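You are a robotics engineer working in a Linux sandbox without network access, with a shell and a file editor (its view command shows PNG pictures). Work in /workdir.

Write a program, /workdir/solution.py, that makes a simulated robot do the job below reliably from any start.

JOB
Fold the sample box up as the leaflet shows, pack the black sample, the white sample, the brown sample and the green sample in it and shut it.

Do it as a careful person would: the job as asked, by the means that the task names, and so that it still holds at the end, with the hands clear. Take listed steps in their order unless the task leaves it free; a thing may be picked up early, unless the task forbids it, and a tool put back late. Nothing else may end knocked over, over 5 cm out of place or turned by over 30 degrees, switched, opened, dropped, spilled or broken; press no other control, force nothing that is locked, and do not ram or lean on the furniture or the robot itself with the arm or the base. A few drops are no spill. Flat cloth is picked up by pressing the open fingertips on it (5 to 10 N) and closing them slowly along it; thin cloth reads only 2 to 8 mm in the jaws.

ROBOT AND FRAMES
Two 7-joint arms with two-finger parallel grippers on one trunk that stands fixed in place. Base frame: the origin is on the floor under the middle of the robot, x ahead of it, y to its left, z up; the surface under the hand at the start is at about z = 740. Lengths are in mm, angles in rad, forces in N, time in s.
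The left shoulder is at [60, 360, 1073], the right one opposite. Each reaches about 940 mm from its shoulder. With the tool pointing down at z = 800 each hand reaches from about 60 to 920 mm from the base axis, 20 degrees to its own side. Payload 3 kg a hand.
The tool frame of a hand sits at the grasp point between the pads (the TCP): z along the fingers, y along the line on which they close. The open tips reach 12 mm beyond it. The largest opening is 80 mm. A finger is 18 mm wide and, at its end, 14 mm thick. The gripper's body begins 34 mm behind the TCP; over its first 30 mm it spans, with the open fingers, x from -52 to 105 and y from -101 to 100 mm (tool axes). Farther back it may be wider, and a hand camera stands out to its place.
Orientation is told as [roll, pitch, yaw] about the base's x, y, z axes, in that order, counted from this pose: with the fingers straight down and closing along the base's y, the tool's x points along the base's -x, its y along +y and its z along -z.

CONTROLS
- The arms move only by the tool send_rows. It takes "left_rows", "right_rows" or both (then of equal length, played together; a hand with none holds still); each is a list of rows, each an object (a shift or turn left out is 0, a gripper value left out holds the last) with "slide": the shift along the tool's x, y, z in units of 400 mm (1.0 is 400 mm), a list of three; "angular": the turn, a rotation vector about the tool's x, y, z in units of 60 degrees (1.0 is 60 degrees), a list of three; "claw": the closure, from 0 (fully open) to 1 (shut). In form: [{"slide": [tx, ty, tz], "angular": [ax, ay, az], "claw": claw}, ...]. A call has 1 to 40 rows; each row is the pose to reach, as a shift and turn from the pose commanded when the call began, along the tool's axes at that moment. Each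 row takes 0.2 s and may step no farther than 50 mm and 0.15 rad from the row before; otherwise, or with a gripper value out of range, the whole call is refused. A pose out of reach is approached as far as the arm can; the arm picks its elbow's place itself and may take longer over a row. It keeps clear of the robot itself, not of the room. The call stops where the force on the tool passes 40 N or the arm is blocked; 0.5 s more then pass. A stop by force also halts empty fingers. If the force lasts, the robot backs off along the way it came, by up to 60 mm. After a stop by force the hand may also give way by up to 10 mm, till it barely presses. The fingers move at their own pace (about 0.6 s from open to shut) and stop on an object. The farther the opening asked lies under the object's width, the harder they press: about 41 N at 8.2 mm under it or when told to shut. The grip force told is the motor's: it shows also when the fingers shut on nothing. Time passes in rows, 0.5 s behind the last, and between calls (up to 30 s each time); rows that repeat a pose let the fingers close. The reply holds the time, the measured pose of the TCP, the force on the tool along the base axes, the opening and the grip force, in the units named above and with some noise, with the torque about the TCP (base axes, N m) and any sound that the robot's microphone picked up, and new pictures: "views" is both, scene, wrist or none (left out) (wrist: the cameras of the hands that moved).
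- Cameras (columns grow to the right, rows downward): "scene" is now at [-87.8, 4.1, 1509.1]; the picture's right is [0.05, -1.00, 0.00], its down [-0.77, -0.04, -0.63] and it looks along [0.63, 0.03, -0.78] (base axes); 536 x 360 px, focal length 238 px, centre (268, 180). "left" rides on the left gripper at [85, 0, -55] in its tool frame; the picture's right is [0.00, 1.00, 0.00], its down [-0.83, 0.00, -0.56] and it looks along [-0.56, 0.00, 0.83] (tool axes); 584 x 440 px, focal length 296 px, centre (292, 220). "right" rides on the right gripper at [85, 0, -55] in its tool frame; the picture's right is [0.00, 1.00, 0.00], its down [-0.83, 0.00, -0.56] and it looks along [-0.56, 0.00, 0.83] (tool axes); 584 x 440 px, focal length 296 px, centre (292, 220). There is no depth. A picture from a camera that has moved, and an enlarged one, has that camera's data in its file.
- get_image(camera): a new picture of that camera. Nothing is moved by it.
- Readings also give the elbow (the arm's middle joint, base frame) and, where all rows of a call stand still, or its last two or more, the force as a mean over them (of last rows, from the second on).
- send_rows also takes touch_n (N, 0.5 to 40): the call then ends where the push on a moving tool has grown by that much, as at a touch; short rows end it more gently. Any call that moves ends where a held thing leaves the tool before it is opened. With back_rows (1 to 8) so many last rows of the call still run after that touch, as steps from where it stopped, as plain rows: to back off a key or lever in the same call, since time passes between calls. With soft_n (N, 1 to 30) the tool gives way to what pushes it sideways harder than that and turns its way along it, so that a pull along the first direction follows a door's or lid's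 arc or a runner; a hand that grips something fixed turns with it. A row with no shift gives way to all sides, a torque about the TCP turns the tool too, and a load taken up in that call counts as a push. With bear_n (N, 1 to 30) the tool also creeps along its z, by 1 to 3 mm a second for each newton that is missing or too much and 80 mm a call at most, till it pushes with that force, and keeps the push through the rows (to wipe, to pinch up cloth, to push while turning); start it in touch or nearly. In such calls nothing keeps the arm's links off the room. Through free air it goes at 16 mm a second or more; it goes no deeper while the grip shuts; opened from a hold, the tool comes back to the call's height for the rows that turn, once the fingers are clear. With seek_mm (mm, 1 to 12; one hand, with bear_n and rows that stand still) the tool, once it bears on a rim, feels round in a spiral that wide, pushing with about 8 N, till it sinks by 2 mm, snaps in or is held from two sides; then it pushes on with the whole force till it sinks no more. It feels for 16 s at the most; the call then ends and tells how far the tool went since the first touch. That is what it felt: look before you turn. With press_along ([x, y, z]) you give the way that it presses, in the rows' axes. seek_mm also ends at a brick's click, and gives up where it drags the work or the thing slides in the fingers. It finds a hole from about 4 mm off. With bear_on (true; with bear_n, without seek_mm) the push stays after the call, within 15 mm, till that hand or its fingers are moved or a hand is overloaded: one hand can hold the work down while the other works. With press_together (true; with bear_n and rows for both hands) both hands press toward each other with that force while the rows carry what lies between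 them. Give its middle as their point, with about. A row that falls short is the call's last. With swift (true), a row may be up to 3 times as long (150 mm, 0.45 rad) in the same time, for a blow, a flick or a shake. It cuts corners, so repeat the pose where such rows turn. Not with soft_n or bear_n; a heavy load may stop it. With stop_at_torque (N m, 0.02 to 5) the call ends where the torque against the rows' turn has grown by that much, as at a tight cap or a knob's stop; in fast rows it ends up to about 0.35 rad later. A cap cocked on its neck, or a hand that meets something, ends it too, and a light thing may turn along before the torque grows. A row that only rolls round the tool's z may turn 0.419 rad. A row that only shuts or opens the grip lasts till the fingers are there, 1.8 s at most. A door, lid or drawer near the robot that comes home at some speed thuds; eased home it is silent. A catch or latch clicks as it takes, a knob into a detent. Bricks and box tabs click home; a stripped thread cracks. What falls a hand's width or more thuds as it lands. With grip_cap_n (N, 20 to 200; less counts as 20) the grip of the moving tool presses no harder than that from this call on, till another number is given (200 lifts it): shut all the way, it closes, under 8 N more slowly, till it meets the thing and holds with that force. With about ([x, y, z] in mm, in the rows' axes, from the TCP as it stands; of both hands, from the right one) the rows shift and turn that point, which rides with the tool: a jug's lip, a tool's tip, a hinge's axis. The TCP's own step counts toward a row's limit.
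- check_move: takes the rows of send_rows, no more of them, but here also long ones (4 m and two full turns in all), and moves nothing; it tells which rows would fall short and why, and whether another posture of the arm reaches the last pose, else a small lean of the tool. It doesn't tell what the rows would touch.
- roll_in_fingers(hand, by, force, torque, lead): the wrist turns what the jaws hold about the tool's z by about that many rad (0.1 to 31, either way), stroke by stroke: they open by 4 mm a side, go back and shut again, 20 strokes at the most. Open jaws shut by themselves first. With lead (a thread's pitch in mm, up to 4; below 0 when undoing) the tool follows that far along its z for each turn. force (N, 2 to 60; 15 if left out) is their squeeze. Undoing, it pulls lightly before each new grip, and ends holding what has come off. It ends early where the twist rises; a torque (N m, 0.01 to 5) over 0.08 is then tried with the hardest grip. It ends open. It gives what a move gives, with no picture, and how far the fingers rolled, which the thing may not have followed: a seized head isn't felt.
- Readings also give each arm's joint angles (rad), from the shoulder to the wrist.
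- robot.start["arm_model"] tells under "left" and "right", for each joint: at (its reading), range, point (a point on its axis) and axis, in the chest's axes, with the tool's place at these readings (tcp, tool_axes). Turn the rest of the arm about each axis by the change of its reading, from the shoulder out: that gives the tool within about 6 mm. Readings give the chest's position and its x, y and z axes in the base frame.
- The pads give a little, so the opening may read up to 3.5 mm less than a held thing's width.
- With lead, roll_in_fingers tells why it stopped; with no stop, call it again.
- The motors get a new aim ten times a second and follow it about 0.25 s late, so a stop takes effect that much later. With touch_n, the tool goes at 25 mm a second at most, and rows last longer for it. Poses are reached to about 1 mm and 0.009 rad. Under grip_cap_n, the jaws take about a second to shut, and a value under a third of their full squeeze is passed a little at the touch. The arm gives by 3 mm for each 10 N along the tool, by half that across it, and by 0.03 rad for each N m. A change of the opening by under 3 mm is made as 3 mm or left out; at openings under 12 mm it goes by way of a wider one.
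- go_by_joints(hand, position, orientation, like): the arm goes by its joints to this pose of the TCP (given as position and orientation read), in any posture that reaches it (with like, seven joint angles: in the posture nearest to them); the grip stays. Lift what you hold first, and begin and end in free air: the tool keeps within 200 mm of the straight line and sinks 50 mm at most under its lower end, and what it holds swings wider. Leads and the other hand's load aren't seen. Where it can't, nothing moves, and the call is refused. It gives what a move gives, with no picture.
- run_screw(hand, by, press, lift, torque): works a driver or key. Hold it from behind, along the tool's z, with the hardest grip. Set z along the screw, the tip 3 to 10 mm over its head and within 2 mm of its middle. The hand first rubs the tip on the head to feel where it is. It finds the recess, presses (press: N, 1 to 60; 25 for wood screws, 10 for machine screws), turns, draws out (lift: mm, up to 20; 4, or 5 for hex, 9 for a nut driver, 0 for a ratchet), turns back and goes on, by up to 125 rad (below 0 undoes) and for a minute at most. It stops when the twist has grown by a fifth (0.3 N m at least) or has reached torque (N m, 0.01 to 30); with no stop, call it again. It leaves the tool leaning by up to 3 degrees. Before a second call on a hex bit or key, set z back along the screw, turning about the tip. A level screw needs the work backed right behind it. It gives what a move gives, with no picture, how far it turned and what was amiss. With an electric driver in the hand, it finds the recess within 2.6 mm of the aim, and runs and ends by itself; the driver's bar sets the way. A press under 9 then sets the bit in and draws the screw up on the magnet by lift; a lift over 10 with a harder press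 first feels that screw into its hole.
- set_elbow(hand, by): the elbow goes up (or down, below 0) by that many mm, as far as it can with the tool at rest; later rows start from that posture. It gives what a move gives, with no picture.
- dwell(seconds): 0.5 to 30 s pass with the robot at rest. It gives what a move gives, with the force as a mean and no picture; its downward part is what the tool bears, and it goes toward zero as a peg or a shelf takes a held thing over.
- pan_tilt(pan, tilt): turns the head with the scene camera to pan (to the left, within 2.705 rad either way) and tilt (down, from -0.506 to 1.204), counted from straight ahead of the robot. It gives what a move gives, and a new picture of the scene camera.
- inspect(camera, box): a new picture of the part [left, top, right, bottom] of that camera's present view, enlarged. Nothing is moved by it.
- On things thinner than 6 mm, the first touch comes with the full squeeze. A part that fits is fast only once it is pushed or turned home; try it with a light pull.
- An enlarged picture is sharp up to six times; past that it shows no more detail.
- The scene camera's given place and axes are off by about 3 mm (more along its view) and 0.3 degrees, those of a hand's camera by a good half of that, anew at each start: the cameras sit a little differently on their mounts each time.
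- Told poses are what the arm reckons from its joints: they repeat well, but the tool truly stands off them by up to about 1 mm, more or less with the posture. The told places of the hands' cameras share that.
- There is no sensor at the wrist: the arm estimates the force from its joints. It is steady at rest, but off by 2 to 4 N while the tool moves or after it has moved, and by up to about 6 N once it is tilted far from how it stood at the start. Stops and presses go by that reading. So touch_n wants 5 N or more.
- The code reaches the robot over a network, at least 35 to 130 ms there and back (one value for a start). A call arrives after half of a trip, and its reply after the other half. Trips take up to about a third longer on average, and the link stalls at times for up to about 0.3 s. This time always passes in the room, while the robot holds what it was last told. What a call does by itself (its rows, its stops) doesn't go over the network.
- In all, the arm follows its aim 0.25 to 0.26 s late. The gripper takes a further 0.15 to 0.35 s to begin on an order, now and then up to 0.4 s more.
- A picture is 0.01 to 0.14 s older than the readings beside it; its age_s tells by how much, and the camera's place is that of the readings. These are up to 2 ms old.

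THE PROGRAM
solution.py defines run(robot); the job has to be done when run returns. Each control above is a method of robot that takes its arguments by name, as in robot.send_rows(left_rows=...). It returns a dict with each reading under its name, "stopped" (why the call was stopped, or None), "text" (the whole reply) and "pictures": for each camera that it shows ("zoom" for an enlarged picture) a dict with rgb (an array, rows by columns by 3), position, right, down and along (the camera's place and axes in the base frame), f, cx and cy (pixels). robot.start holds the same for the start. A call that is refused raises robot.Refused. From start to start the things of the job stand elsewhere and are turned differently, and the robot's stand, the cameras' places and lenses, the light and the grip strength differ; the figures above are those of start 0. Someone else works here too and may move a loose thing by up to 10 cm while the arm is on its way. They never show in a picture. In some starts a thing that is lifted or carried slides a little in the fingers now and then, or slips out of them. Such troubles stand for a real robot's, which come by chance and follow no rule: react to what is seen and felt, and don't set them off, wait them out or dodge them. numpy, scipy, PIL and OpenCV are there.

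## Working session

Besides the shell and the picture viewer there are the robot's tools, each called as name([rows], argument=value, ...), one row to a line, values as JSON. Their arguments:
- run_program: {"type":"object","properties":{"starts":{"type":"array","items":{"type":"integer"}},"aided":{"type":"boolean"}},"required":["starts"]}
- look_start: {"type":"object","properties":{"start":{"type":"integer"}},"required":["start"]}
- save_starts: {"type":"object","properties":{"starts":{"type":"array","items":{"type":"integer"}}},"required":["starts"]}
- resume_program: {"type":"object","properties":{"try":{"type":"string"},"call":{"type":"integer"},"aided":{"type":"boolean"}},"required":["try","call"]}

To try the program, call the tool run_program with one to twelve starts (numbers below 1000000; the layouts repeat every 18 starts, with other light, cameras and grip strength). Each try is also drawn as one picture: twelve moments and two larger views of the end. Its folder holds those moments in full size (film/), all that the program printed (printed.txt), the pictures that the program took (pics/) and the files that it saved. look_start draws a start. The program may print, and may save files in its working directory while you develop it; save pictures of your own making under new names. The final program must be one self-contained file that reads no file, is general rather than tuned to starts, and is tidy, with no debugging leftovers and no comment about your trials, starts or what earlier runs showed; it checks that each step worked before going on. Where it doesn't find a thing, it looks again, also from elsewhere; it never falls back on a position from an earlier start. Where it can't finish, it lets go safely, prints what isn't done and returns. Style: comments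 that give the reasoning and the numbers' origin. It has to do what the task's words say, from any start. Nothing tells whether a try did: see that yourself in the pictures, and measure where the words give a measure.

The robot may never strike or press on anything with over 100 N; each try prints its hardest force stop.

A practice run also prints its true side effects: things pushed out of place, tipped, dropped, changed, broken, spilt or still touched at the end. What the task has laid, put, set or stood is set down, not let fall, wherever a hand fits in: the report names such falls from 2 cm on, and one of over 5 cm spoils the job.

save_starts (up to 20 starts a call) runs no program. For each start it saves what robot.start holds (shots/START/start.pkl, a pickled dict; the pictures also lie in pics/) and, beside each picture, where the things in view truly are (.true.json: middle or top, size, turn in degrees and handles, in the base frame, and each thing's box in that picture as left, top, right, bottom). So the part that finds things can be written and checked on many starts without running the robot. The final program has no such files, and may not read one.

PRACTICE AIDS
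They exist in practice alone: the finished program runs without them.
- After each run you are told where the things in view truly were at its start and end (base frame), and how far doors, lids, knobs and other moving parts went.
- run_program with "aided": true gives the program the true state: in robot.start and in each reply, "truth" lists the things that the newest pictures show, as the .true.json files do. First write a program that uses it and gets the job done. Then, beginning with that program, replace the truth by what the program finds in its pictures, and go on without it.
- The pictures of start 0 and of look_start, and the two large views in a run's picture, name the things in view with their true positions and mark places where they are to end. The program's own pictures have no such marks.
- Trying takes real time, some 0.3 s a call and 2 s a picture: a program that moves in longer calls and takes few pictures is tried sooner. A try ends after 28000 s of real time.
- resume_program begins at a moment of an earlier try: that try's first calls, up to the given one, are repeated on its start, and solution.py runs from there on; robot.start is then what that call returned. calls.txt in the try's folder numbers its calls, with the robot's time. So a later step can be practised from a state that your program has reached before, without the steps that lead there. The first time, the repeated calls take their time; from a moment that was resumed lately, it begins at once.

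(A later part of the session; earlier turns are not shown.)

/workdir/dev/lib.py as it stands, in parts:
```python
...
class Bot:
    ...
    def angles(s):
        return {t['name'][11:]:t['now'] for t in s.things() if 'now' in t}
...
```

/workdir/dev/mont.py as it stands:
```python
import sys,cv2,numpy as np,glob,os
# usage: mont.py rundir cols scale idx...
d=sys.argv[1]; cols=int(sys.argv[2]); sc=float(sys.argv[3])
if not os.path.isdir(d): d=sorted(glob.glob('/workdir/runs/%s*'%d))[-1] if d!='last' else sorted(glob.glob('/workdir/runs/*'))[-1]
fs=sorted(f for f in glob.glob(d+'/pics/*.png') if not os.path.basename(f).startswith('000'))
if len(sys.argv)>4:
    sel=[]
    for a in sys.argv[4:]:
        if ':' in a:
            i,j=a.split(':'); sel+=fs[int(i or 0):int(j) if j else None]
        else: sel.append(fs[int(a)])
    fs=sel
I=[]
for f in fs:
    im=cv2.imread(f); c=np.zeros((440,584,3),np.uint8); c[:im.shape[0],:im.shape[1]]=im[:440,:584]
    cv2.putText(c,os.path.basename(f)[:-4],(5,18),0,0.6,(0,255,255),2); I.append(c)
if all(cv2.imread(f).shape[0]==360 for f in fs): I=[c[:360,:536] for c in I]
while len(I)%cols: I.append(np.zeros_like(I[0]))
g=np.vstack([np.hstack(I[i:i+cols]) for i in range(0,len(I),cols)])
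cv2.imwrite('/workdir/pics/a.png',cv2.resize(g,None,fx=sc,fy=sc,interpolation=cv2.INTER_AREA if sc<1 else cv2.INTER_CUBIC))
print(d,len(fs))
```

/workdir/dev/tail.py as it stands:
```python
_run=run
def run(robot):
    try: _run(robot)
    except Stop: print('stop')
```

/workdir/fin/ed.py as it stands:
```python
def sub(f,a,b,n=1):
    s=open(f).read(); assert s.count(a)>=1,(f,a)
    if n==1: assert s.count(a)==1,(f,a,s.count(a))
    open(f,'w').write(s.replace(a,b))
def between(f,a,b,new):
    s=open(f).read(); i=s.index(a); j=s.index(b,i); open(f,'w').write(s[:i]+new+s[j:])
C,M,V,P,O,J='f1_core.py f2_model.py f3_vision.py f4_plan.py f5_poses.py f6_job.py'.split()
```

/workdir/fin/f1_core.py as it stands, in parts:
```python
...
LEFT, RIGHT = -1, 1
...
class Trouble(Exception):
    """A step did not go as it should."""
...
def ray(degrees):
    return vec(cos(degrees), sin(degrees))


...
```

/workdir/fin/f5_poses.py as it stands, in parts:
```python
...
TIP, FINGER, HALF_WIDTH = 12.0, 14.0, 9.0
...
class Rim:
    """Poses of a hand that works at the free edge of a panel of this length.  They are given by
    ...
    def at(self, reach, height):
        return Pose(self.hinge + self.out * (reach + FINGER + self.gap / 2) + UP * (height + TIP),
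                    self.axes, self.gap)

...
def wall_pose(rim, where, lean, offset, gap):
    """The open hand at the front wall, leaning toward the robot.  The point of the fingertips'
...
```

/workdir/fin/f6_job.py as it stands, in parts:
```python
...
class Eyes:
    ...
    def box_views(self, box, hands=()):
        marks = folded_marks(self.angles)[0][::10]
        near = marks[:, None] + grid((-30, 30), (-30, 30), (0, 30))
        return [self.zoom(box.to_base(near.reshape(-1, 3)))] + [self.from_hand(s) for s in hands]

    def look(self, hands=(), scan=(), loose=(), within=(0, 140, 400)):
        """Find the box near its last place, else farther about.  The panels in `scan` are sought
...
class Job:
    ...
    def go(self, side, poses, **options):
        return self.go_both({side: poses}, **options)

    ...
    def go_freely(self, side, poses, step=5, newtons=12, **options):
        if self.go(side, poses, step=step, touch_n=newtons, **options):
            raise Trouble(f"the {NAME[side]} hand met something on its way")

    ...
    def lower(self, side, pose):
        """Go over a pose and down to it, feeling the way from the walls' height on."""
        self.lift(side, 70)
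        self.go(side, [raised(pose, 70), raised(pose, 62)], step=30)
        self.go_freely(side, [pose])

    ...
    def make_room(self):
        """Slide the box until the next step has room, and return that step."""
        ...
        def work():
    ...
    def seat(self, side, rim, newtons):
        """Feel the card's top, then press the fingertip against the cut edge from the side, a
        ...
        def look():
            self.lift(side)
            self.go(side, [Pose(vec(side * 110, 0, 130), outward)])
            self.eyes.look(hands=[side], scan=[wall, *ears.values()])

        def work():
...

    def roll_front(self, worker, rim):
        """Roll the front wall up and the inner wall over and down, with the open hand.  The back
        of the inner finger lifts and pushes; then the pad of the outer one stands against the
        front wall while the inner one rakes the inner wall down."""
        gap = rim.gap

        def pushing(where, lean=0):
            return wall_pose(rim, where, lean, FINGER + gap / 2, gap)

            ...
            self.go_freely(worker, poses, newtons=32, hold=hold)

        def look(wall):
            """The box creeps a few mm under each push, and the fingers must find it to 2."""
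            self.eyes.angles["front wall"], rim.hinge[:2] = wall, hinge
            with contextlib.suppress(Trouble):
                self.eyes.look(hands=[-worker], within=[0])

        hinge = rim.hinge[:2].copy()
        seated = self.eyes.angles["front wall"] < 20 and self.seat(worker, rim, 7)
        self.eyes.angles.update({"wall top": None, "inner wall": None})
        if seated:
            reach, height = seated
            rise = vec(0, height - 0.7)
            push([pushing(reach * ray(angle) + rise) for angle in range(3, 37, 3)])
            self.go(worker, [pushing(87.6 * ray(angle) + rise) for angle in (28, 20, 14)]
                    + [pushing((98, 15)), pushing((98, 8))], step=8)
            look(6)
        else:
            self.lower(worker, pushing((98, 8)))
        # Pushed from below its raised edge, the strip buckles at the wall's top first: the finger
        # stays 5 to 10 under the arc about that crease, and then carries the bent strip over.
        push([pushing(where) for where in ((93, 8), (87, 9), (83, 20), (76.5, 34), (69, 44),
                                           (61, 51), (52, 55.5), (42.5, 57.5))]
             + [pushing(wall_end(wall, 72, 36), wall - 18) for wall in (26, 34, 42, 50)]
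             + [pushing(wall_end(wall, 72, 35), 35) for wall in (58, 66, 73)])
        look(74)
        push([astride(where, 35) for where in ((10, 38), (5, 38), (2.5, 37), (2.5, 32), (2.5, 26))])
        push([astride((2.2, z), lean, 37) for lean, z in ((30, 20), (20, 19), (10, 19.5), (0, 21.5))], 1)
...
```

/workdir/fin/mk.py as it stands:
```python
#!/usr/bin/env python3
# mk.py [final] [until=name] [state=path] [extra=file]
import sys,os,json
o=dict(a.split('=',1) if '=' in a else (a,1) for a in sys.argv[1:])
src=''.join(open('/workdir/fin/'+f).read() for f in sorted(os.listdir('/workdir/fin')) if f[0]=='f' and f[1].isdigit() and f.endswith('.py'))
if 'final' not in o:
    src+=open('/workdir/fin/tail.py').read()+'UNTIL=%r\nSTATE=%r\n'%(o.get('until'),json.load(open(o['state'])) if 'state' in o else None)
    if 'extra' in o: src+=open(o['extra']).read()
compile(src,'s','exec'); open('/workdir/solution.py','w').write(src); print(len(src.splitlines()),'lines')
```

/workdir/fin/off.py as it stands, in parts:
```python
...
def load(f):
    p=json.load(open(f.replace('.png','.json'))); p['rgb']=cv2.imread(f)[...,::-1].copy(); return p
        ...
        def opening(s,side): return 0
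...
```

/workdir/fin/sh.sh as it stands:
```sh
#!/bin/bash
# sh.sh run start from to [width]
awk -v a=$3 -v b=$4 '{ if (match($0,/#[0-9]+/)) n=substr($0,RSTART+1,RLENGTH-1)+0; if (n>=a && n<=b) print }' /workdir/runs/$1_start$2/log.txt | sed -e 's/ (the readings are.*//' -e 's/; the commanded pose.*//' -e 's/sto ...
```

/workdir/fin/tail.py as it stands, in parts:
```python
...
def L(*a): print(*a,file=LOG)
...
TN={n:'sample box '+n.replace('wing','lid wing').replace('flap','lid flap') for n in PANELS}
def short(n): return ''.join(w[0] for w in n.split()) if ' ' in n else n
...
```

```bash
cd /workdir/fin; for s in 38 39 40 41 43 44 45 46 47 49 50; do echo "== $s"; grep -A22 "fw 74" ../runs/069_start$s/log.txt | tail -23 | sed -e 's/{[^}]*}//' -e 's/STOP.*//' -e 's/send_//' -e 's/ pin.*//' -e 's/.*fw 74/fw 74/' -e 's/ cpu.*//' | awk 'NR==1{print; next} /F\(/{match($0,/F\([^)]*\) w[0-9.]*/); printf "%s ", substr($0,RSTART+1,RLENGTH-1)} END{print ""}' | cut -c1-330; done; ls; cat x*.py 2>/dev/null | head -40
```

```text
== 38
fw 74/78, wt nan/54, iw nan/9, ls 86/86, lfe 90/90, lbe 87/86, rs 84/85, rfe 90/90, rbe 92/88
(-4,-2,7) w40.5 (1,-5,4) w37.0 (-0,-3,7) w33.5 (-0,1,0) w27.8 (2,-4,9) w27.5 (-0,1,0) w24.5 (2,-3,8) w24.5 (1,1,-1) w0.0 (0,1,0) w0.0 (1,-3,8) w18.2 (1,-2,6) w13.5 (-0,-0,4) w12.2 (0,-1,6) w9.0 (-1,-1,9) w9.2 (1,-4,10) w10.5 (0,-2,9) w9.5 (1,0,7) w9.2 (1,0,10) w9.2 (0,2,7) w10.0 (-1,2,2) w9.2 (2,-2,5) w9.2 (0,-1,5) w9.5 
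== 39
fw 74/70, wt nan/62, iw nan/10, ls 82/82, lfe 83/86, lbe 86/85, rs 82/82, rfe 90/89, rbe 91/89
(-2,-2,13) w41.1 (-1,-0,3) w37.5 (-2,-0,3) w32.4 (-0,0,1) w29.4 (1,0,4) w29.1 (0,-2,-0) w21.9 (-1,-0,4) w25.8 (-1,-2,1) w0.0 (-0,-1,1) w0.0 (1,0,1) w20.7 (-2,0,1) w20.1 (0,-0,3) w20.1 (1,-1,4) w20.4 (-1,-0,7) w18.0 (-0,3,5) w15.9 (-2,1,6) w15.9 (-1,-1,7) w16.2 (-2,1,5) w14.7 (0,1,4) w14.4 (1,-1,6) w14.4 (1,-2,3) w14.7 (-0,-1,4) 
== 40
fw 74/74, wt nan/56, iw nan/10, ls 85/85, lfe 86/87, lbe 90/89, rs 81/81, rfe 86/86, rbe 89/88
(2,2,7) w40.9 (1,1,7) w37.0 (2,2,2) w32.9 (3,4,6) w32.1 (1,3,6) w29.8 (1,3,4) w25.5 (-0,-1,-1) w0.0 (-0,-2,-0) w0.0 (2,-1,4) w20.5 (1,-0,4) w16.9 (1,2,3) w16.5 (1,0,6) w16.5 (1,-1,8) w12.0 (0,2,11) w11.6 (1,0,7) w11.0 (0,-1,11) w10.3 (1,-1,7) w9.7 (1,-1,7) w10.6 (1,1,4) w9.7 (1,1,6) w9.3 (0,4,3) w9.3 (1,5,5) w10.4 
== 41
fw 74/74, wt nan/57, iw nan/10, ls 85/85, lfe 87/88, lbe 90/90, rs 85/84, rfe 84/87, rbe 91/90
(0,1,6) w40.4 (-0,2,2) w36.8 (-3,3,4) w33.2 (-2,2,5) w29.6 (-0,2,3) w24.8 (-1,-0,-1) w0.0 (0,-0,0) w0.0 (-1,2,2) w19.2 (-1,-3,1) w14.8 (-2,0,4) w14.4 (-1,-0,8) w13.6 (-1,2,6) w10.4 (-3,3,8) w10.4 (-2,1,7) w9.6 (-3,-2,5) w9.4 (-4,-1,5) w9.6 (-1,-1,5) w10.4 (-3,0,6) w9.6 (-1,-0,2) w9.4 (-1,-2,-2) w30.4 (-1,0,-1) w30.4 
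== 43
fw 74/67, wt nan/62, iw nan/10, ls 82/80, lfe 83/85, lbe 88/88, rs 83/81, rfe 84/84, rbe 88/88
(-1,1,9) w40.9 (-2,1,7) w37.1 (-0,2,7) w31.3 (-1,2,8) w28.7 (-1,3,6) w25.2 (2,-0,-2) w0.0 (1,-1,0) w0.0 (-1,1,4) w19.4 (0,0,2) w15.7 (1,3,5) w15.7 (1,1,6) w15.7 (1,-2,8) w10.4 (-1,1,8) w10.7 (0,1,8) w9.9 (1,0,8) w9.6 (-1,1,7) w9.6 (1,-1,9) w10.7 (-2,-0,6) w9.6 (1,2,7) w9.3 (-1,2,6) w9.6 (-2,2,4) w10.4 (-1,0,5) w9.6 
== 44
fw 74/78, wt nan/51, iw nan/10, ls 82/83, lfe 86/87, lbe 87/86, rs 82/83, rfe 88/89, rbe 91/91
(4,1,7) w41.5 (0,1,4) w37.1 (1,-0,2) w33.3 (0,3,4) w33.2 (2,1,4) w28.2 (2,-0,-0) w22.6 (3,-4,2) w22.4 (-0,-1,0) w0.0 (-1,-1,-0) w0.0 (1,-1,2) w19.4 (1,-0,-0) w17.3 (-1,1,2) w17.3 (1,2,5) w17.7 (-2,0,6) w16.3 (0,0,3) w12.6 (-0,0,4) w12.2 (-2,0,6) w12.2 (0,2,5) w10.0 (0,3,5) w10.4 (1,0,4) w9.5 (2,-2,4) w9.4 (0,0,5) w9.9 
== 45
fw 74/73, wt nan/57, iw nan/10, ls 86/85, lfe 84/87, lbe 90/89, rs 80/81, rfe 85/86, rbe 86/88
(-1,2,8) w40.7 (-2,4,5) w36.9 (-2,5,5) w31.7 (-1,5,6) w27.4 (-3,6,4) w24.1 (-0,2,1) w0.0 (-1,1,0) w0.0 (-2,2,7) w16.0 (-0,5,2) w12.3 (1,4,4) w12.0 (1,-0,8) w9.1 (0,2,8) w9.3 (-1,1,7) w10.4 (1,2,5) w9.7 (0,3,7) w9.3 (-1,4,5) w9.3 (-2,7,4) w10.3 (0,4,5) w9.5 (1,2,3) w9.3 (-0,2,2) w9.5 (0,-0,4) w10.4 (0,1,2) w9.7 
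== 46
fw 74/84, wt nan/41, iw nan/10, ls 82/82, lfe 85/88, lbe 88/87, rs 82/83, rfe 89/89, rbe 90/88
(-1,-0,8) w40.5 (0,0,4) w37.6 (0,-0,1) w33.5 (1,-0,2) w33.2 (-2,1,4) w32.9 (-1,2,2) w29.3 (-1,2,-0) w25.6 (0,1,2) w24.9 (1,-2,-2) w0.0 (0,0,0) w0.0 (0,-0,2) w16.7 (0,-1,2) w12.8 (1,1,4) w11.6 (2,-2,9) w9.1 (1,1,3) w9.3 (0,-2,4) w10.2 (1,-2,5) w9.4 (1,-1,1) w9.2 (0,1,2) w9.2 (-2,3,2) w9.8 (0,1,2) w9.2 (1,-1,2) w9.2 
== 47
fw 74/76, wt nan/54, iw nan/10, ls 84/84, lfe 88/88, lbe 88/87, rs 83/83, rfe 88/88, rbe 89/87
(-0,-0,8) w41.1 (-1,-3,7) w36.1 (-0,-1,8) w33.0 (-1,-0,1) w29.7 (1,-1,5) w29.3 (0,1,2) w26.0 (-0,1,1) w0.0 (-1,1,1) w0.0 (-1,-1,1) w21.3 (-1,-2,1) w20.7 (-2,-1,2) w20.7 (-1,-1,7) w21.1 (-1,-3,6) w19.8 (-0,2,7) w19.6 (-1,-3,7) w19.6 (1,-3,12) w20.0 (-1,-1,9) w18.9 (-1,-3,8) w16.5 (1,1,5) w16.5 (-2,-4,9) w16.9 (-3,-2,10) w15.6 (-0
== 49
fw 74/80, wt nan/53, iw nan/9, ls 83/83, lfe 86/88, lbe 89/87, rs 86/86, rfe 89/89, rbe 89/88
(2,-3,13) w41.0 (1,-4,3) w37.6 (0,-3,0) w33.1 (3,-6,10) w33.1 (2,-5,10) w29.3 (2,-5,10) w25.8 (-1,1,-1) w0.0 (-1,1,0) w0.0 (1,0,3) w19.8 (1,-0,3) w14.8 (2,2,5) w14.8 (0,1,9) w14.4 (1,1,5) w10.3 (1,5,4) w10.3 (0,4,5) w9.5 (1,-1,6) w9.1 (-2,-1,6) w9.5 (-1,-0,4) w10.3 (2,-0,4) w9.5 (1,1,3) w9.5 (0,1,-0) w30.4 (-0,1,-1) w30.4 
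== 50
fw 74/75, wt nan/55, iw nan/10, ls 85/85, lfe 87/87, lbe 88/87, rs 82/83, rfe 85/87, rbe 89/89
(3,1,8) w40.5 (1,3,5) w37.8 (0,2,7) w33.0 (-1,2,4) w29.4 (0,2,4) w26.1 (-1,1,-2) w0.0 (-1,-1,-1) w0.0 (1,-1,3) w12.3 (-2,9,5) w10.2 (-1,2,4) w9.3 (-2,1,4) w9.3 (1,1,3) w9.3 (-0,-1,5) w10.2 (-0,0,2) w9.6 (0,2,3) w9.3 (0,1,-0) w30.3 (-0,-2,-1) w30.3 (-1,-0,-1) w0.0 (0,0,-1) w0.0 (1,-0,-0) w0.0 
collect.py
ed.py
f1_core.py
f2_model.py
f3_vision.py
f4_plan.py
f5_poses.py
f6_job.py
lay.py
layouts.json
lg.sh
mk.py
mock.py
off.py
old
sh.sh
t1.py
t2.py
t3.py
t4.py
t5.py
t6.py
t7.py
t8.py
tail.py
x1.py
x2.py
def CUSTOM(job,P):
    A=job.eyes.around; y0=job.eyes.box.place[1]
    part=int(np.argmin(np.abs(np.array([21,182,85,-12])-y0)))
    A.leaflet=Frame(2000,2000,0); A.board=Frame(2000,2000,0); A.samples={}; A.edge=Frame(0,0,0)
    S={'sL':job.side_step(LEFT,LEFT,-15),'sR':job.side_step(RIGHT,RIGHT,-15),'eL':job.ears_step(LEFT),'eR':job.ears_step(RIGHT),'rL':job.front_step(LEFT),'rR':job.front_step(RIGHT),'fL':job.flap_step(LEFT),'fR':job.flap_step(RIGHT),'wL':job.wing_step(LEFT),'wR':job.wing_step(RIGHT),'lid':job.shut_step()}
    out=[]
    G=grid((390,450,510,570),(-40,40,120,200,280),(-118,-104,-90,-76,-62))
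    for pl in G[part::4]:
        for k,st in S.items():
            if A.room_for(st,pl[None])[0]<5: continue
            t=job.try_out(st,Frame(*pl),5); r=2
            if 'short' in t:
                t0=job.try_out(st,Frame(*pl),0); r=0 if 'short' in t0 else 1
                if not r: t=t0
            out.append((k,*pl.tolist(),r,t))
    json.dump(out,open('map.json','w'))
def CUSTOM(job,P):
    A=job.eyes.around; y0=job.eyes.box.place[1]
    part=int(np.argmin(np.abs(np.array([21,182,85,-12])-y0)))
    A.leaflet=Frame(2000,2000,0); A.board=Frame(2000,2000,0); A.samples={}; A.edge=Frame(0,0,0)
    def tilt(pose,deg,way):
        way=vec(*way,0)/np.linalg.norm(way)
        return pose._replace(axes=turned(np.cross(UP,way),deg)@pose.axes)
    def roll(w,u,deg,way):
        rim = Rim((w * u, -81.5), (0, -1), 90.8, (w, 0, 0), 32)
        pin = tilt(pin_pose(-w * 55, 40, (-w * sin(35), cos(35), 0)),deg,(-w*way[0],way[1]))
        poses = [rim.at(rim.length - 20, 1), rim.at(rim.length + 10, 1), rim.at(55, 48),
                 wall_pose(rim, (2.5, 26), 35, -16, 32), wall_pose(rim, (2.2, 21.5), 0, -18, 37),
                 wall_pose(rim, (2, 12), -8, -5, 10)]
        return Step("front wall", None, {w: poses, -w: [pin]}, [(w * 18, -150, 0)])
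    def flap(w,deg):
        s=job.flap_step(w); s.hands[-w][0]=tilt(s.hands[-w][0],deg,(-w,-0.3)); return s
    S={}
    for w in SIDES:
        n=NAME[w][0].upper()
        S['a'+n]=roll(w,24,7,(sin(35),cos(35))); S['b'+n]=roll(w,24,12,(sin(35),cos(35))); S['f'+n]=flap(w,14)
    out=[]
    G=grid((390,450,510,570),(-40,40,120,200,280),(-118,-104,-90,-76,-62))
    for pl in G[part::4]:
        for k,st in S.items():
```

```bash
cd /workdir/fin; mkdir -p xs; mv x1.py x2.py xs/; cat > xs/trace.py <<'EOF'
def trace(job,P,cam=None):
    E=job.eyes; mv=job.arms.move; on={'v':False}
    def show(tag=''):
        E.box_views(E.box,[cam] if cam else [])
        L('   TRUTH',tag,', '.join('%s %.0f'%(short(n),P.truth.get(TN[n],{}).get('now',np.nan)) for n in ('front wall','wall top','inner wall','left side','right side','left front ear','right front ear')))
    def mv2(*a,**k):
        r=mv(*a,**k)
        if E.angles['front wall']==74 and on.get('n',0)<NTR: on['n']=on.get('n',0)+1; show()
        return r
    job.arms.move=mv2
    return show
NTR=22
def CUSTOM(job,P):
    trace(job,P,RIGHT)
    st=job.make_room()
    try: st.work()
    except Trouble as e: print(e)
EOF
./mk.py state=/workdir/runs/069_start42/state_194.json extra=xs/trace.py; python3 -c "
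import json;d=json.load(open('/workdir/runs/069_start42/state_194.json'));print(d['n'],d['angles'])"; sed -n 190,198p ../runs/069_start42/calls.txt | cut -c1-150
```

```text
1984 lines
194 {'floor': 0.0, 'front wall': 0.28619718557254664, 'wall top': None, 'inner wall': None, 'back wall': 0.0, 'lid': 0.0, 'flap': 0.0, 'left side': 82.03749447376367, 'left front ear': 85.22791265705138, 'left back ear': 88.21625212718325, 'left wing': 0.0, 'right side': 82.32312794952293, 'right front ear': 86.92841327372976, 'right back ear': 90.96263232224433, 'right wing': 0.0}
190 381.9 s send_rows
191 385.2 s go_by_joints
192 385.4 s inspect
193 385.7 s inspect
194 385.9 s inspect
195 386.4 s check_move
196 391.4 s send_rows
197 391.5 s inspect
198 391.7 s get_image
```

resume_program(try="069_start42", call=194, aided=true)

```text
start 42: the program ran to its end; ended at 516 s after 144 calls; force stops 0; side effects: none; picture: runs/070_start42/film.png
truly, at the start (base frame, mm): sample box middle [568.0, 156.0, 741.0], turned -97.0 degrees; sample middle [471.0, -169.0, 762.0], turned -76.0 degrees; sample box inside top [570.0, 156.0, 743.0], turned -97.0 degrees; sample middle [548.0, -153.0, 762.0], turned -83.0 degrees; sample middle [624.0, -138.0, 762.0], turned -81.0 degrees; sample middle [701.0, -123.0, 762.0], turned -74.0 degrees; sample box left side middle [583.0, 279.0, 741.0], turned to 0.0 degrees (shut 90.0, open 0.0); sample box left back ear middle [684.0, 267.0, 741.0], turned to 0.0 degrees (shut 90.0, open 0.0); sample box left front ear middle [478.0, 291.0, 741.0], turned to -0.0 degrees (shut 90.0, open 0.0); sample box back wall middle [671.0, 144.0, 741.0], turned to -0.0 degrees (shut 90.0, open 0.0); sample box left lid wing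 middle [784.0, 245.0, 741.0], turned to 0.0 degrees (shut 90.0, open 0.0); sample box front wall middle [466.0, 168.0, 741.0], turned to -0.0 degrees (shut 90.0, open 0.0); sample box wall top middle [441.0, 171.0, 741.0], turned to -0.0 degrees (shut 90.0, open 0.0); sample board middle [586.0, -146.0, 746.0], turned -79.0 degrees; sample box lid middle [768.0, 133.0, 741.0], turned to 0.0 degrees (shut 90.0, open 0.0); sample box inner wall middle [417.0, 174.0, 741.0], turned to -0.0 degrees (shut 90.0, open 0.0)
truly, at the end (base frame, mm): sample box middle [567.0, 162.0, 742.0], turned -97.0 degrees; sample middle [471.0, -169.0, 762.0], turned -76.0 degrees; sample box inside top [569.0, 162.0, 743.0], turned -97.0 degrees; sample middle [548.0, -153.0, 762.0], turned -83.0 degrees; sample middle [624.0, -138.0, 762.0], turned -81.0 degrees; sample middle [701.0, -123.0, 762.0], turned -74.0 degrees; sample box right back ear middle [637.0, 75.0, 765.0], turned to 88.6 degrees (shut 90.0, open 0.0); sample box right side middle [555.0, 60.0, 763.0], turned to 84.6 degrees (shut 90.0, open 0.0); sample box inner wall middle [480.0, 173.0, 788.0], turned to 71.3 degrees (shut 90.0, open 0.0); sample box back wall middle [670.0, 151.0, 742.0], turned to -0.0 degrees (shut 90.0, open 0.0); sample box wall top middle [460.0, 175.0, 779.0], turned to 39.8 degrees (shut 90.0, open 0.0); sample box front wall middle [473.0, 173.0, 759.0], turned to 51.9 degrees (shut 90.0, open 0.0); sample box left front ear middle [496.0, 247.0, 765.0], turned to 85.6 degrees (shut 90.0, open 0.0); sample box right front ear middle [479.0, 96.0, 765.0], turned to 87.1 degrees (shut 90.0, open 0.0); sample box left side middle [579.0, 265.0, 763.0], turned to 85.9 degrees (shut 90.0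, open 0.0); sample box left back ear middle [656.0, 232.0, 765.0], turned to 85.8 degrees (shut 90.0, open 0.0)
truly, parts that move: sample box left side turns from 90 (shut) to 0 (open) degrees: 0 at the start, 0 to 144.1 on the way, 85.9 at the end; sample box left back ear turns from 90 (shut) to 0 (open) degrees: 0 at the start, -22.8 to 147.9 on the way, 85.8 at the end; sample box left front ear turns from 90 (shut) to 0 (open) degrees: -0 at the start, -22.8 to 145.7 on the way, 85.6 at the end; sample box back wall turns from 90 (shut) to 0 (open) degrees: -0 at the start, -1 to 1 on the way, -0 at the end; sample box left lid wing turns from 90 (shut) to 0 (open) degrees: 0 at the start, 0 to 0 on the way, 0 at the end; sample box front wall turns from 90 (shut) to 0 (open) degrees: -0 at the start, -0 to 92 on the way, 51.9 at the end; sample box wall top turns from 90 (shut) to 0 (open) degrees: -0 at the start, -0.1 to 70.8 on the way, 39.8 at the end; sample box lid turns from 90 (shut) to 0 (open) degrees: 0 at the start, 0 to 0 on the way, -0 at the end
the tabs did not click
```

```bash
cd /workdir/fin; ./sh.sh 070 42 210 290 150 | sed -e 's/{[^}]*}//' | head -70
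```

```text
  #210 409 1  L(-24.4,-207.9,12.8) F(0,-4,-2) w39.9 pin26  
  #211 410 3  L(-24.2,-205.4,12.5) F(1,-7,-1) w39.3 pin27  
  #212 411 2  L(-24.4,-204.8,12.6) F(-1,-10,-0) w38.9 pin27  
  #213 414 12  L(-24.3,-187.8,63.3) F(-3,-8,-3) w39.3 pin28  
  #214 417 9  L(-24.2,-211.7,19.3) F(0,-2,-1) w39.9 pin30  
 LOOK #216 p6 share (0.88) (573.5,159.7,-96.5) err (-0.5,-0.3,-0.5) fw 6/8, wt nan/1, iw nan/1, ls 82/82, lfe 85/86, lbe 88/86, rs 82/83, rfe 87/87, r
  #217 425 38  L(-24.5,-96.3,59.3) F(-2,-7,2) w40.1 pin28  
 LOOK #219 p8 share (0.92) (574.8,159.8,-96.4) err (0.8,-0.2,-0.4) fw 74/76, wt nan/58, iw nan/10, ls 82/82, lfe 85/87, lbe 88/86, rs 82/83, rfe 87/87
  #220 428 9  L(-24.8,-73.9,50.3) F(-0,-5,12) w40.7 pin27  
   TRUTH  fw 92, wt 63, iw 17, ls 83, rs 83, lfe 105, rfe 106
  #223 431 9  L(-24.6,-65.0,33.2) F(-2,-3,2) w37.2 pin28 STOP row 9 (left hand): the held thing left the tool
  #224 432 1  L(-24.5,-65.1,34.1) F(-2,-3,0) w37.6 pin28  
   TRUTH  fw 90, wt 64, iw 69, ls 86, rs 86, lfe 93, rfe 93
  #227 434 4  L(-24.3,-67.2,31.0) F(-2,-4,7) w32.3 pin27  
   TRUTH  fw 91, wt 66, iw 74, ls 87, rs 87, lfe 93, rfe 93
  #230 435 3  L(-24.0,-68.8,27.2) F(-3,-4,7) w29.2 pin27  
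   TRUTH  fw 90, wt 68, iw 80, ls 87, rs 87, lfe 93, rfe 93
  #233 437 3  L(-23.7,-72.0,25.5) F(-2,-2,-0) w24.4 pin28 STOP row 3 (left hand): the held thing left the tool
  #234 438 1  L(-23.7,-71.0,25.5) F(-3,-5,5) w24.8 pin27  
   TRUTH  fw 90, wt 69, iw 86, ls 88, rs 87, lfe 92, rfe 92
  #237 440 4  R(60.4,41.0,20.6) F(-1,0,-1) w0.0  
   TRUTH  fw 90, wt 70, iw 87, ls 88, rs 88, lfe 92, rfe 92
  #240 441 2  R(58.0,41.7,17.6) F(1,-0,-1) w0.0  
   TRUTH  fw 90, wt 70, iw 87, ls 88, rs 88, lfe 92, rfe 92
  #243 443 2  L(-24.5,-72.3,24.7) F(-1,-2,1) w10.3  
   TRUTH  fw 90, wt 70, iw 108, ls 88, rs 88, lfe 90, rfe 90
  #246 444 2  L(-23.8,-77.0,24.5) F(2,7,1) w10.5  
   TRUTH  fw 90, wt 68, iw 112, ls 88, rs 88, lfe 90, rfe 90
  #249 445 2  L(-23.6,-77.4,24.2) F(-2,1,1) w9.7  
   TRUTH  fw 90, wt 69, iw 111, ls 88, rs 88, lfe 90, rfe 90
  #252 446 2  L(-24.2,-77.7,24.2) F(-0,-3,1) w9.2  
   TRUTH  fw 90, wt 69, iw 111, ls 88, rs 88, lfe 90, rfe 90
  #255 448 2  L(-24.1,-76.7,24.3) F(1,-3,1) w9.4  
   TRUTH  fw 91, wt 70, iw 110, ls 88, rs 88, lfe 90, rfe 90
  #258 449 2  L(-23.7,-76.2,23.9) F(-0,-4,2) w10.5  
   TRUTH  fw 91, wt 71, iw 109, ls 88, rs 88, lfe 90, rfe 90
  #261 450 2  L(-24.1,-76.0,23.7) F(-1,-3,0) w9.7  
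   TRUTH  fw 91, wt 68, iw 112, ls 88, rs 88, lfe 90, rfe 90
  #264 452 2  L(-23.9,-76.8,23.8) F(-1,0,2) w9.0  
   TRUTH  fw 90, wt 66, iw 114, ls 88, rs 88, lfe 90, rfe 90
  #267 453 2  L(-24.1,-78.1,24.0) F(-1,3,-1) w9.2  
   TRUTH  fw 90, wt 64, iw 116, ls 88, rs 88, lfe 90, rfe 90
  #270 454 2  L(-24.1,-78.8,23.7) F(-2,4,-0) w10.1  
   TRUTH  fw 90, wt 63, iw 117, ls 88, rs 88, lfe 90, rfe 90
  #273 456 2  L(-23.9,-78.2,24.0) F(-1,0,-2) w9.4  
   TRUTH  fw 90, wt 63, iw 116, ls 88, rs 88, lfe 90, rfe 90
  #276 457 2  L(-24.1,-77.4,23.6) F(-2,-3,-1) w9.0  
   TRUTH  fw 90, wt 64, iw 116, ls 88, rs 88, lfe 90, rfe 90
  #279 458 2  L(-24.3,-76.3,24.5) F(-0,-3,0) w9.4  
   TRUTH  fw 90, wt 65, iw 115, ls 88, rs 88, lfe 90, rfe 90
  #282 460 2  L(-23.8,-75.3,24.4) F(-2,-2,1) w10.5  
   TRUTH  fw 91, wt 66, iw 114, ls 88, rs 88, lfe 90, rfe 90
  #285 461 2  L(-24.2,-76.1,23.5) F(-1,-3,-0) w9.4  
   TRUTH  fw 90, wt 62, iw 117, ls 88, rs 88, lfe 90, rfe 90
  #288 462 2  L(-24.5,-78.0,23.2) F(-1,-2,-1) w9.0  
  #289 463 2  L(-24.4,-78.7,23.6) F(0,1,-0) w9.2  
  #290 464 2  L(-24.4,-79.3,23.3) F(-0,0,2) w10.1  
```

```bash
cd /workdir/fin; ls ../runs/070_start42/pics | head -30; python3 ../dev/mont.py /workdir/runs/070_start42 3 0.9 7 9 11 13 15 17 19 21 23; ls ../runs/069_start41/state*; grep STEP ../runs/069_start41/log.txt | cut -c1-80
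```

```text
229_zoom.json
229_zoom.png
230_scene.json
230_scene.png
233_zoom.json
233_zoom.png
234_left.json
234_left.png
235_right.json
235_right.png
251_zoom.json
251_zoom.png
252_right.json
252_right.png
254_zoom.json
254_zoom.png
255_right.json
255_right.png
257_zoom.json
257_zoom.png
258_right.json
258_right.png
262_zoom.json
262_zoom.png
263_right.json
263_right.png
265_zoom.json
265_zoom.png
266_right.json
266_right.png
/workdir/runs/070_start42 9
../runs/069_start41/state_126.json
../runs/069_start41/state_176.json
../runs/069_start41/state_23.json
../runs/069_start41/state_231.json
../runs/069_start41/state_277.json
../runs/069_start41/state_310.json
../runs/069_start41/state_345.json
../runs/069_start41/state_378.json
../runs/069_start41/state_397.json
../runs/069_start41/state_416.json
../runs/069_start41/state_434.json
../runs/069_start41/state_56.json
../runs/069_start41/state_88.json
STEP #24 t=43 left side ['left', 'right'] room 45 elbows (-24,534,1336) (-17,-52
STEP #57 t=105 right side ['right', 'left'] room 39 elbows (-25,535,1336) (-34,-
STEP #89 t=164 right ears ['right', 'left'] room 39 elbows (-24,533,1337) (-25,-
STEP #140 t=263 left ears ['left', 'right'] room 26 elbows (-24,534,1336) (-26,-
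STEP #177 t=339 front wall ['left', 'right'] room 35 elbows (-27,538,1333) (-35,
STEP #245 t=444 flap ['left', 'right'] room 33 elbows (-27,537,1333) (-25,-541,1
STEP #278 t=515 right wing ['right', 'left'] room 38 elbows (-24,536,1335) (-26,
STEP #311 t=569 left wing ['left', 'right'] room 21 elbows (-25,535,1335) (-26,-
STEP #361 t=649 black sample ['right'] room 25 elbows (-23,534,1336) (-25,-535,1
STEP #380 t=678 white sample ['right'] room 27 elbows (-23,534,1336) (-25,-535,1
STEP #399 t=706 brown sample ['right'] room 25 elbows (-23,534,1336) (-26,-535,1
STEP #418 t=738 green sample ['right'] room 27 elbows (-23,535,1336) (-24,-534,1
STEP #435 t=770 lid ['left', 'right'] room 27 elbows (-24,535,1336) (-25,-535,13
```

View /workdir/pics/a.png

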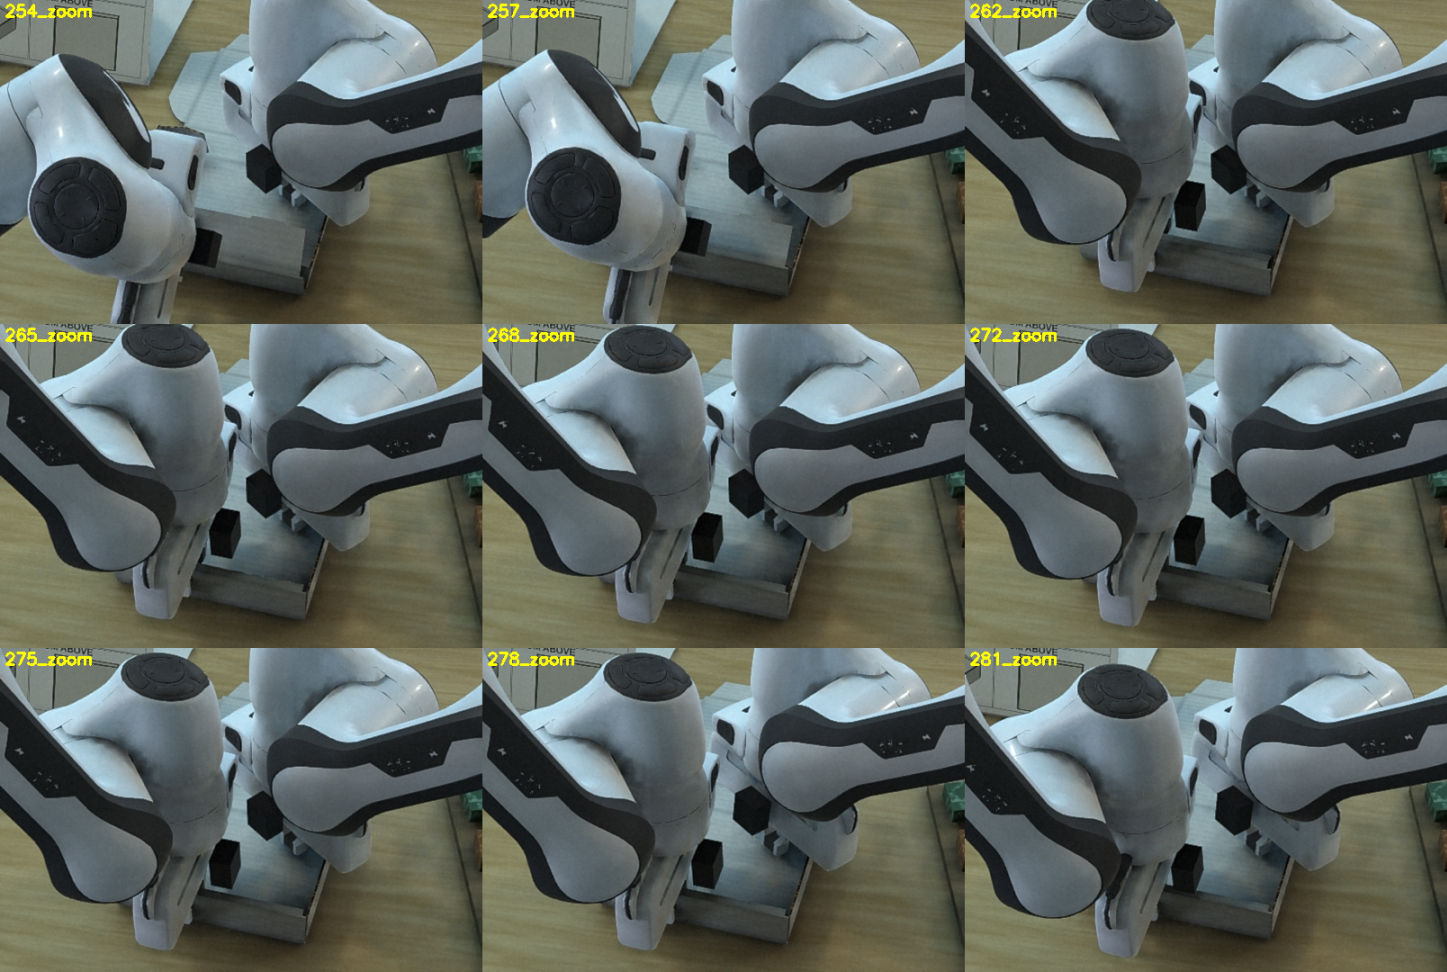

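```bash
cd /workdir/fin; python3 ../dev/mont.py /workdir/runs/070_start42 2 1.2 8 10 12 14; ./mk.py state=/workdir/runs/069_start41/state_176.json extra=xs/trace.py
```

```text
/workdir/runs/070_start42 4
1984 lines
```

View /workdir/pics/a.png

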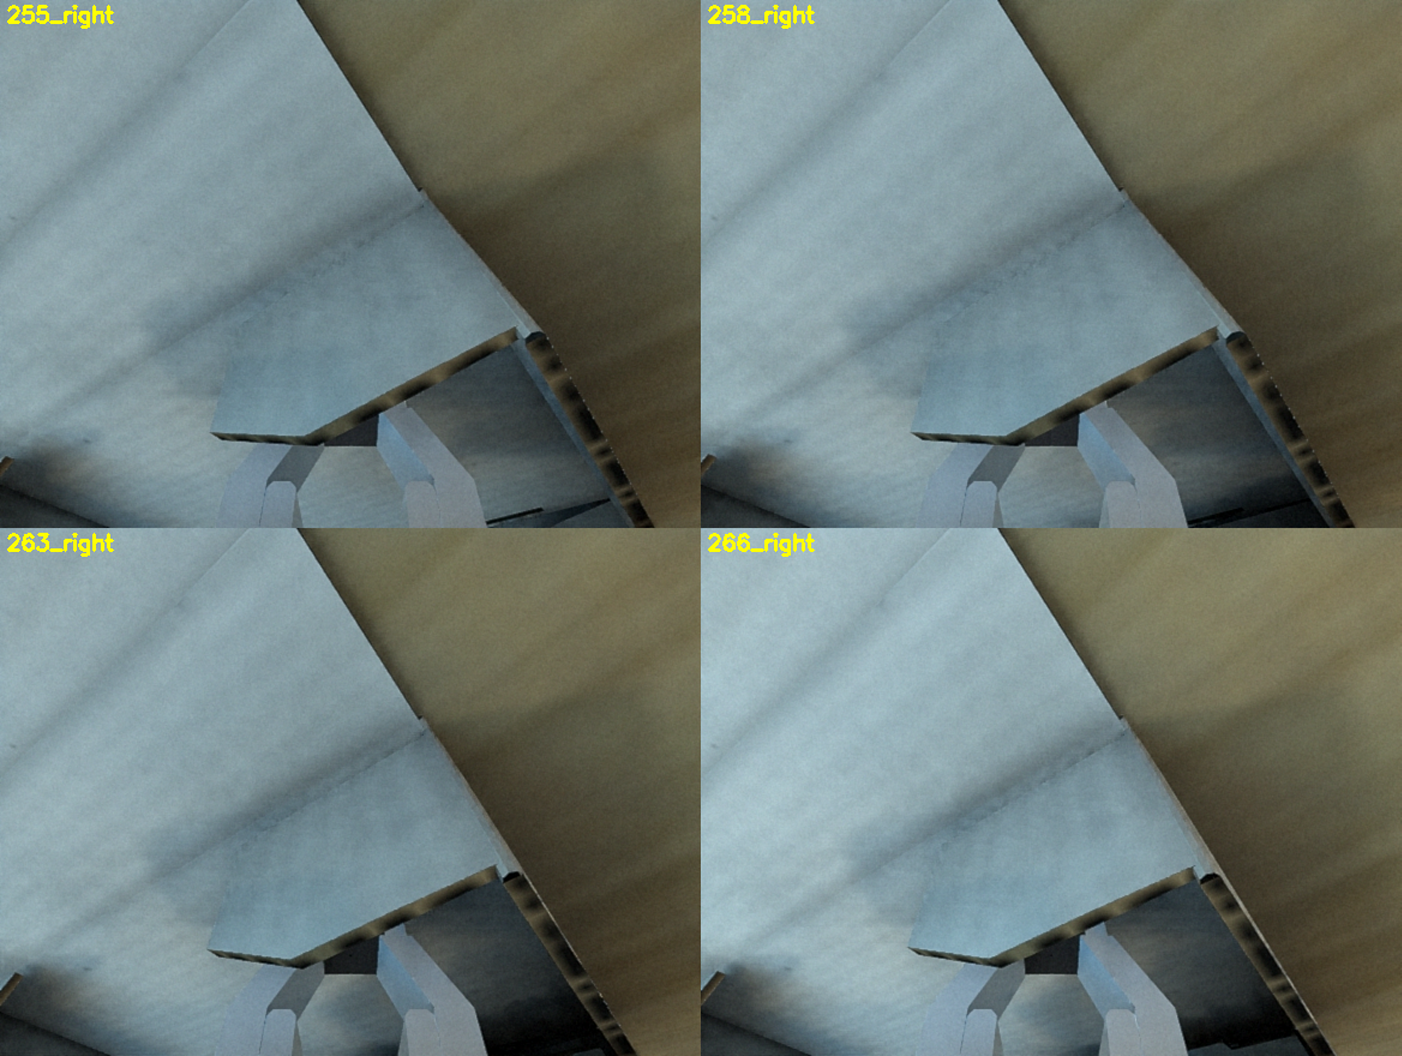

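resume_program(try="069_start41", call=176, aided=true)

```text
start 41: the program ran to its end; ended at 398 s after 65 calls; force stops 0; side effects: none; picture: runs/071_start41/film.png
truly, at the start (base frame, mm): sample box middle [479.0, 236.0, 741.0], turned -106.0 degrees; sample middle [294.0, -76.0, 762.0], turned -68.0 degrees; sample box inside top [481.0, 235.0, 743.0], turned -106.0 degrees; sample middle [368.0, -51.0, 762.0], turned -75.0 degrees; sample middle [442.0, -25.0, 762.0], turned -73.0 degrees; sample middle [516.0, 0.0, 762.0], turned -66.0 degrees; sample board middle [405.0, -38.0, 746.0], turned -71.0 degrees; sample box left side middle [513.0, 354.0, 741.0], turned to 0.0 degrees (shut 90.0, open 0.0); sample box left back ear middle [612.0, 326.0, 741.0], turned to 0.0 degrees (shut 90.0, open 0.0); sample box left front ear middle [412.0, 383.0, 741.0], turned to -0.0 degrees (shut 90.0, open 0.0); sample box back wall middle [579.0, 208.0, 741.0], turned to -0.0 degrees (shut 90.0, open 0.0); sample box front wall middle [380.0, 264.0, 741.0], turned to -0.0 degrees (shut 90.0, open 0.0); sample box wall top middle [356.0, 271.0, 741.0], turned to -0.0 degrees (shut 90.0, open 0.0); sample box right back ear middle [544.0, 90.0, 741.0], turned to 0.0 degrees (shut 90.0, open 0.0); sample box inner wall middle [333.0, 278.0, 741.0], turned to 0.0 degrees (shut 90.0, open 0.0); sample box right side middle [445.0, 117.0, 741.0], turned to 0.0 degrees (shut 90.0, open 0.0)
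truly, at the end (base frame, mm): sample box middle [572.0, 152.0, 742.0], turned -100.0 degrees; sample middle [294.0, -77.0, 762.0], turned -70.0 degrees; sample box inside top [573.0, 151.0, 743.0], turned -100.0 degrees; sample middle [369.0, -54.0, 762.0], turned -77.0 degrees; sample middle [443.0, -31.0, 762.0], turned -75.0 degrees; sample middle [517.0, -7.0, 762.0], turned -68.0 degrees; sample box right back ear middle [635.0, 60.0, 765.0], turned to 89.7 degrees (shut 90.0, open 0.0); sample box right side middle [553.0, 50.0, 763.0], turned to 84.6 degrees (shut 90.0, open 0.0); sample box back wall middle [673.0, 133.0, 741.0], turned to -0.0 degrees (shut 90.0, open 0.0); sample box left front ear middle [507.0, 241.0, 765.0], turned to 87.5 degrees (shut 90.0, open 0.0); sample box front wall middle [470.0, 170.0, 742.0], turned to 2.6 degrees (shut 90.0, open 0.0); sample box wall top middle [446.0, 174.0, 744.0], turned to -0.7 degrees (shut 90.0, open 0.0); sample box right front ear middle [478.0, 91.0, 765.0], turned to 84.3 degrees (shut 90.0, open 0.0); sample box inner wall middle [422.0, 179.0, 744.0], turned to -0.3 degrees (shut 90.0, open 0.0); sample box left back ear middle [663.0, 215.0, 765.0], turned to 90.1 degrees (shut 90.0, open 0.0); sample box left side middle [590.0, 253.0, 763.0], turned to 85.1 degrees (shut 90.0, open 0.0)
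truly, parts that move: sample box left side turns from 90 (shut) to 0 (open) degrees: 0 at the start, 0 to 143 on the way, 85.1 at the end; sample box left back ear turns from 90 (shut) to 0 (open) degrees: 0 at the start, -19.6 to 153.6 on the way, 90.1 at the end; sample box left front ear turns from 90 (shut) to 0 (open) degrees: -0 at the start, -19.6 to 149.2 on the way, 87.5 at the end; sample box back wall turns from 90 (shut) to 0 (open) degrees: -0 at the start, -0 to -0 on the way, -0 at the end; sample box front wall turns from 90 (shut) to 0 (open) degrees: -0 at the start, -0 to 2.6 on the way, 2.6 at the end; sample box wall top turns from 90 (shut) to 0 (open) degrees: -0 at the start, -0.7 to -0 on the way, -0.7 at the end; sample box right back ear turns from 90 (shut) to 0 (open) degrees: 0 at the start, -17 to 152.3 on the way, 89.7 at the end; sample box inner wall turns from 90 (shut) to 0 (open) degrees: 0 at the start, -0.3 to 0 on the way, -0.3 at the end
the tabs did not click
```

```bash
cd /workdir/fin; python3 - <<'EOF'
from ed import *
between(J,'        hinge = rim.hinge[:2].copy()\n','        # Pushed from below its raised edge','''        hinge = rim.hinge[:2].copy()
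        flat = self.eyes.angles["front wall"] < 20
        self.eyes.angles.update({"wall top": None, "inner wall": None})
        if flat:
            self.raise_strip(worker, rim)
        self.lower(worker, pushing((98, 8)))
        look(6)
''')
sub(J,'''    def roll_front(self, worker, rim):''','''    def raise_strip(self, side, rim):
        """Lift the strip of the three front panels by friction on its cut edge, as for a single
        panel.  As long as the edge rides on the finger, the jaws read a little narrower."""
        slack = self.arms.opening(side)
        for newtons in (9, 11, 13):
            seated = self.seat(side, rim, newtons)
            if not seated:
                return      # the edge is off the table already
            reach, height = seated

            def on_arc(angle, radius):
                return rim.at(*(radius * ray(angle) + (0, height - 0.7)))

            self.go_freely(side, [on_arc(angle, reach) for angle in range(3, 37, 3)], newtons=32)
            carried = self.arms.opening(side) < slack - 0.15
            self.go(side, [on_arc(angle, 87.6) for angle in (28, 20, 14)] + [rim.at(98, 15)], step=8)
            if carried:
                return
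        raise Trouble("its edge slips off the finger")

    def roll_front(self, worker, rim):''')
EOF
grep -n "def lower" -A6 f6_job.py; python3 - <<'EOF'
import sys; sys.path.insert(0,'/workdir/fin')
from off import *
rim=Rim((24,-81.5),(0,-1),90.8,(1,0,0),40)
print(rim.at(98,15)); print(wall_pose(rim,(98,15),0,FINGER+20,40))
EOF
```

```text
250:    def lower(self, side, pose):
251-        """Go over a pose and down to it, feeling the way from the walls' height on."""
252-        self.lift(side, 70)
253-        self.go(side, [raised(pose, 70), raised(pose, 62)], step=30)
254-        self.go_freely(side, [pose])
255-
256-    def pin(self, side, pose):
Pose(point=array([  24. , -213.5,   27. ]), axes=array([[ 1.,  0.,  0.],
       [ 0., -1.,  0.],
       [ 0.,  0., -1.]]), gap=40)
Pose(point=array([  24. , -213.5,   27. ]), axes=array([[ 1.,  0., -0.],
       [ 0., -1.,  0.],
       [ 0., -0., -1.]]), gap=40)
```

```bash
cd /workdir/fin; python3 - <<'EOF'
from ed import *
sub(J,'''                return      # the edge is off the table already
''','''                # The edge is off the table already.
                return self.go(side, [rim.at(98, 4), rim.at(98, 8)], step=8)
''')
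sub(J,'''            self.go(side, [on_arc(angle, 87.6) for angle in (28, 20, 14)] + [rim.at(98, 15)], step=8)
''','''            self.go(side, [on_arc(angle, 87.6) for angle in (28, 20, 14)]
                    + [rim.at(98, 15), rim.at(98, 8)], step=8)
''')
sub(J,'''            self.raise_strip(worker, rim)
        self.lower(worker, pushing((98, 8)))
        look(6)
''','''            self.raise_strip(worker, rim)
            look(6)
        else:
            self.lower(worker, pushing((98, 8)))
''')
EOF
./mk.py state=/workdir/runs/069_start41/state_176.json extra=xs/trace.py
```

```text
2002 lines
```

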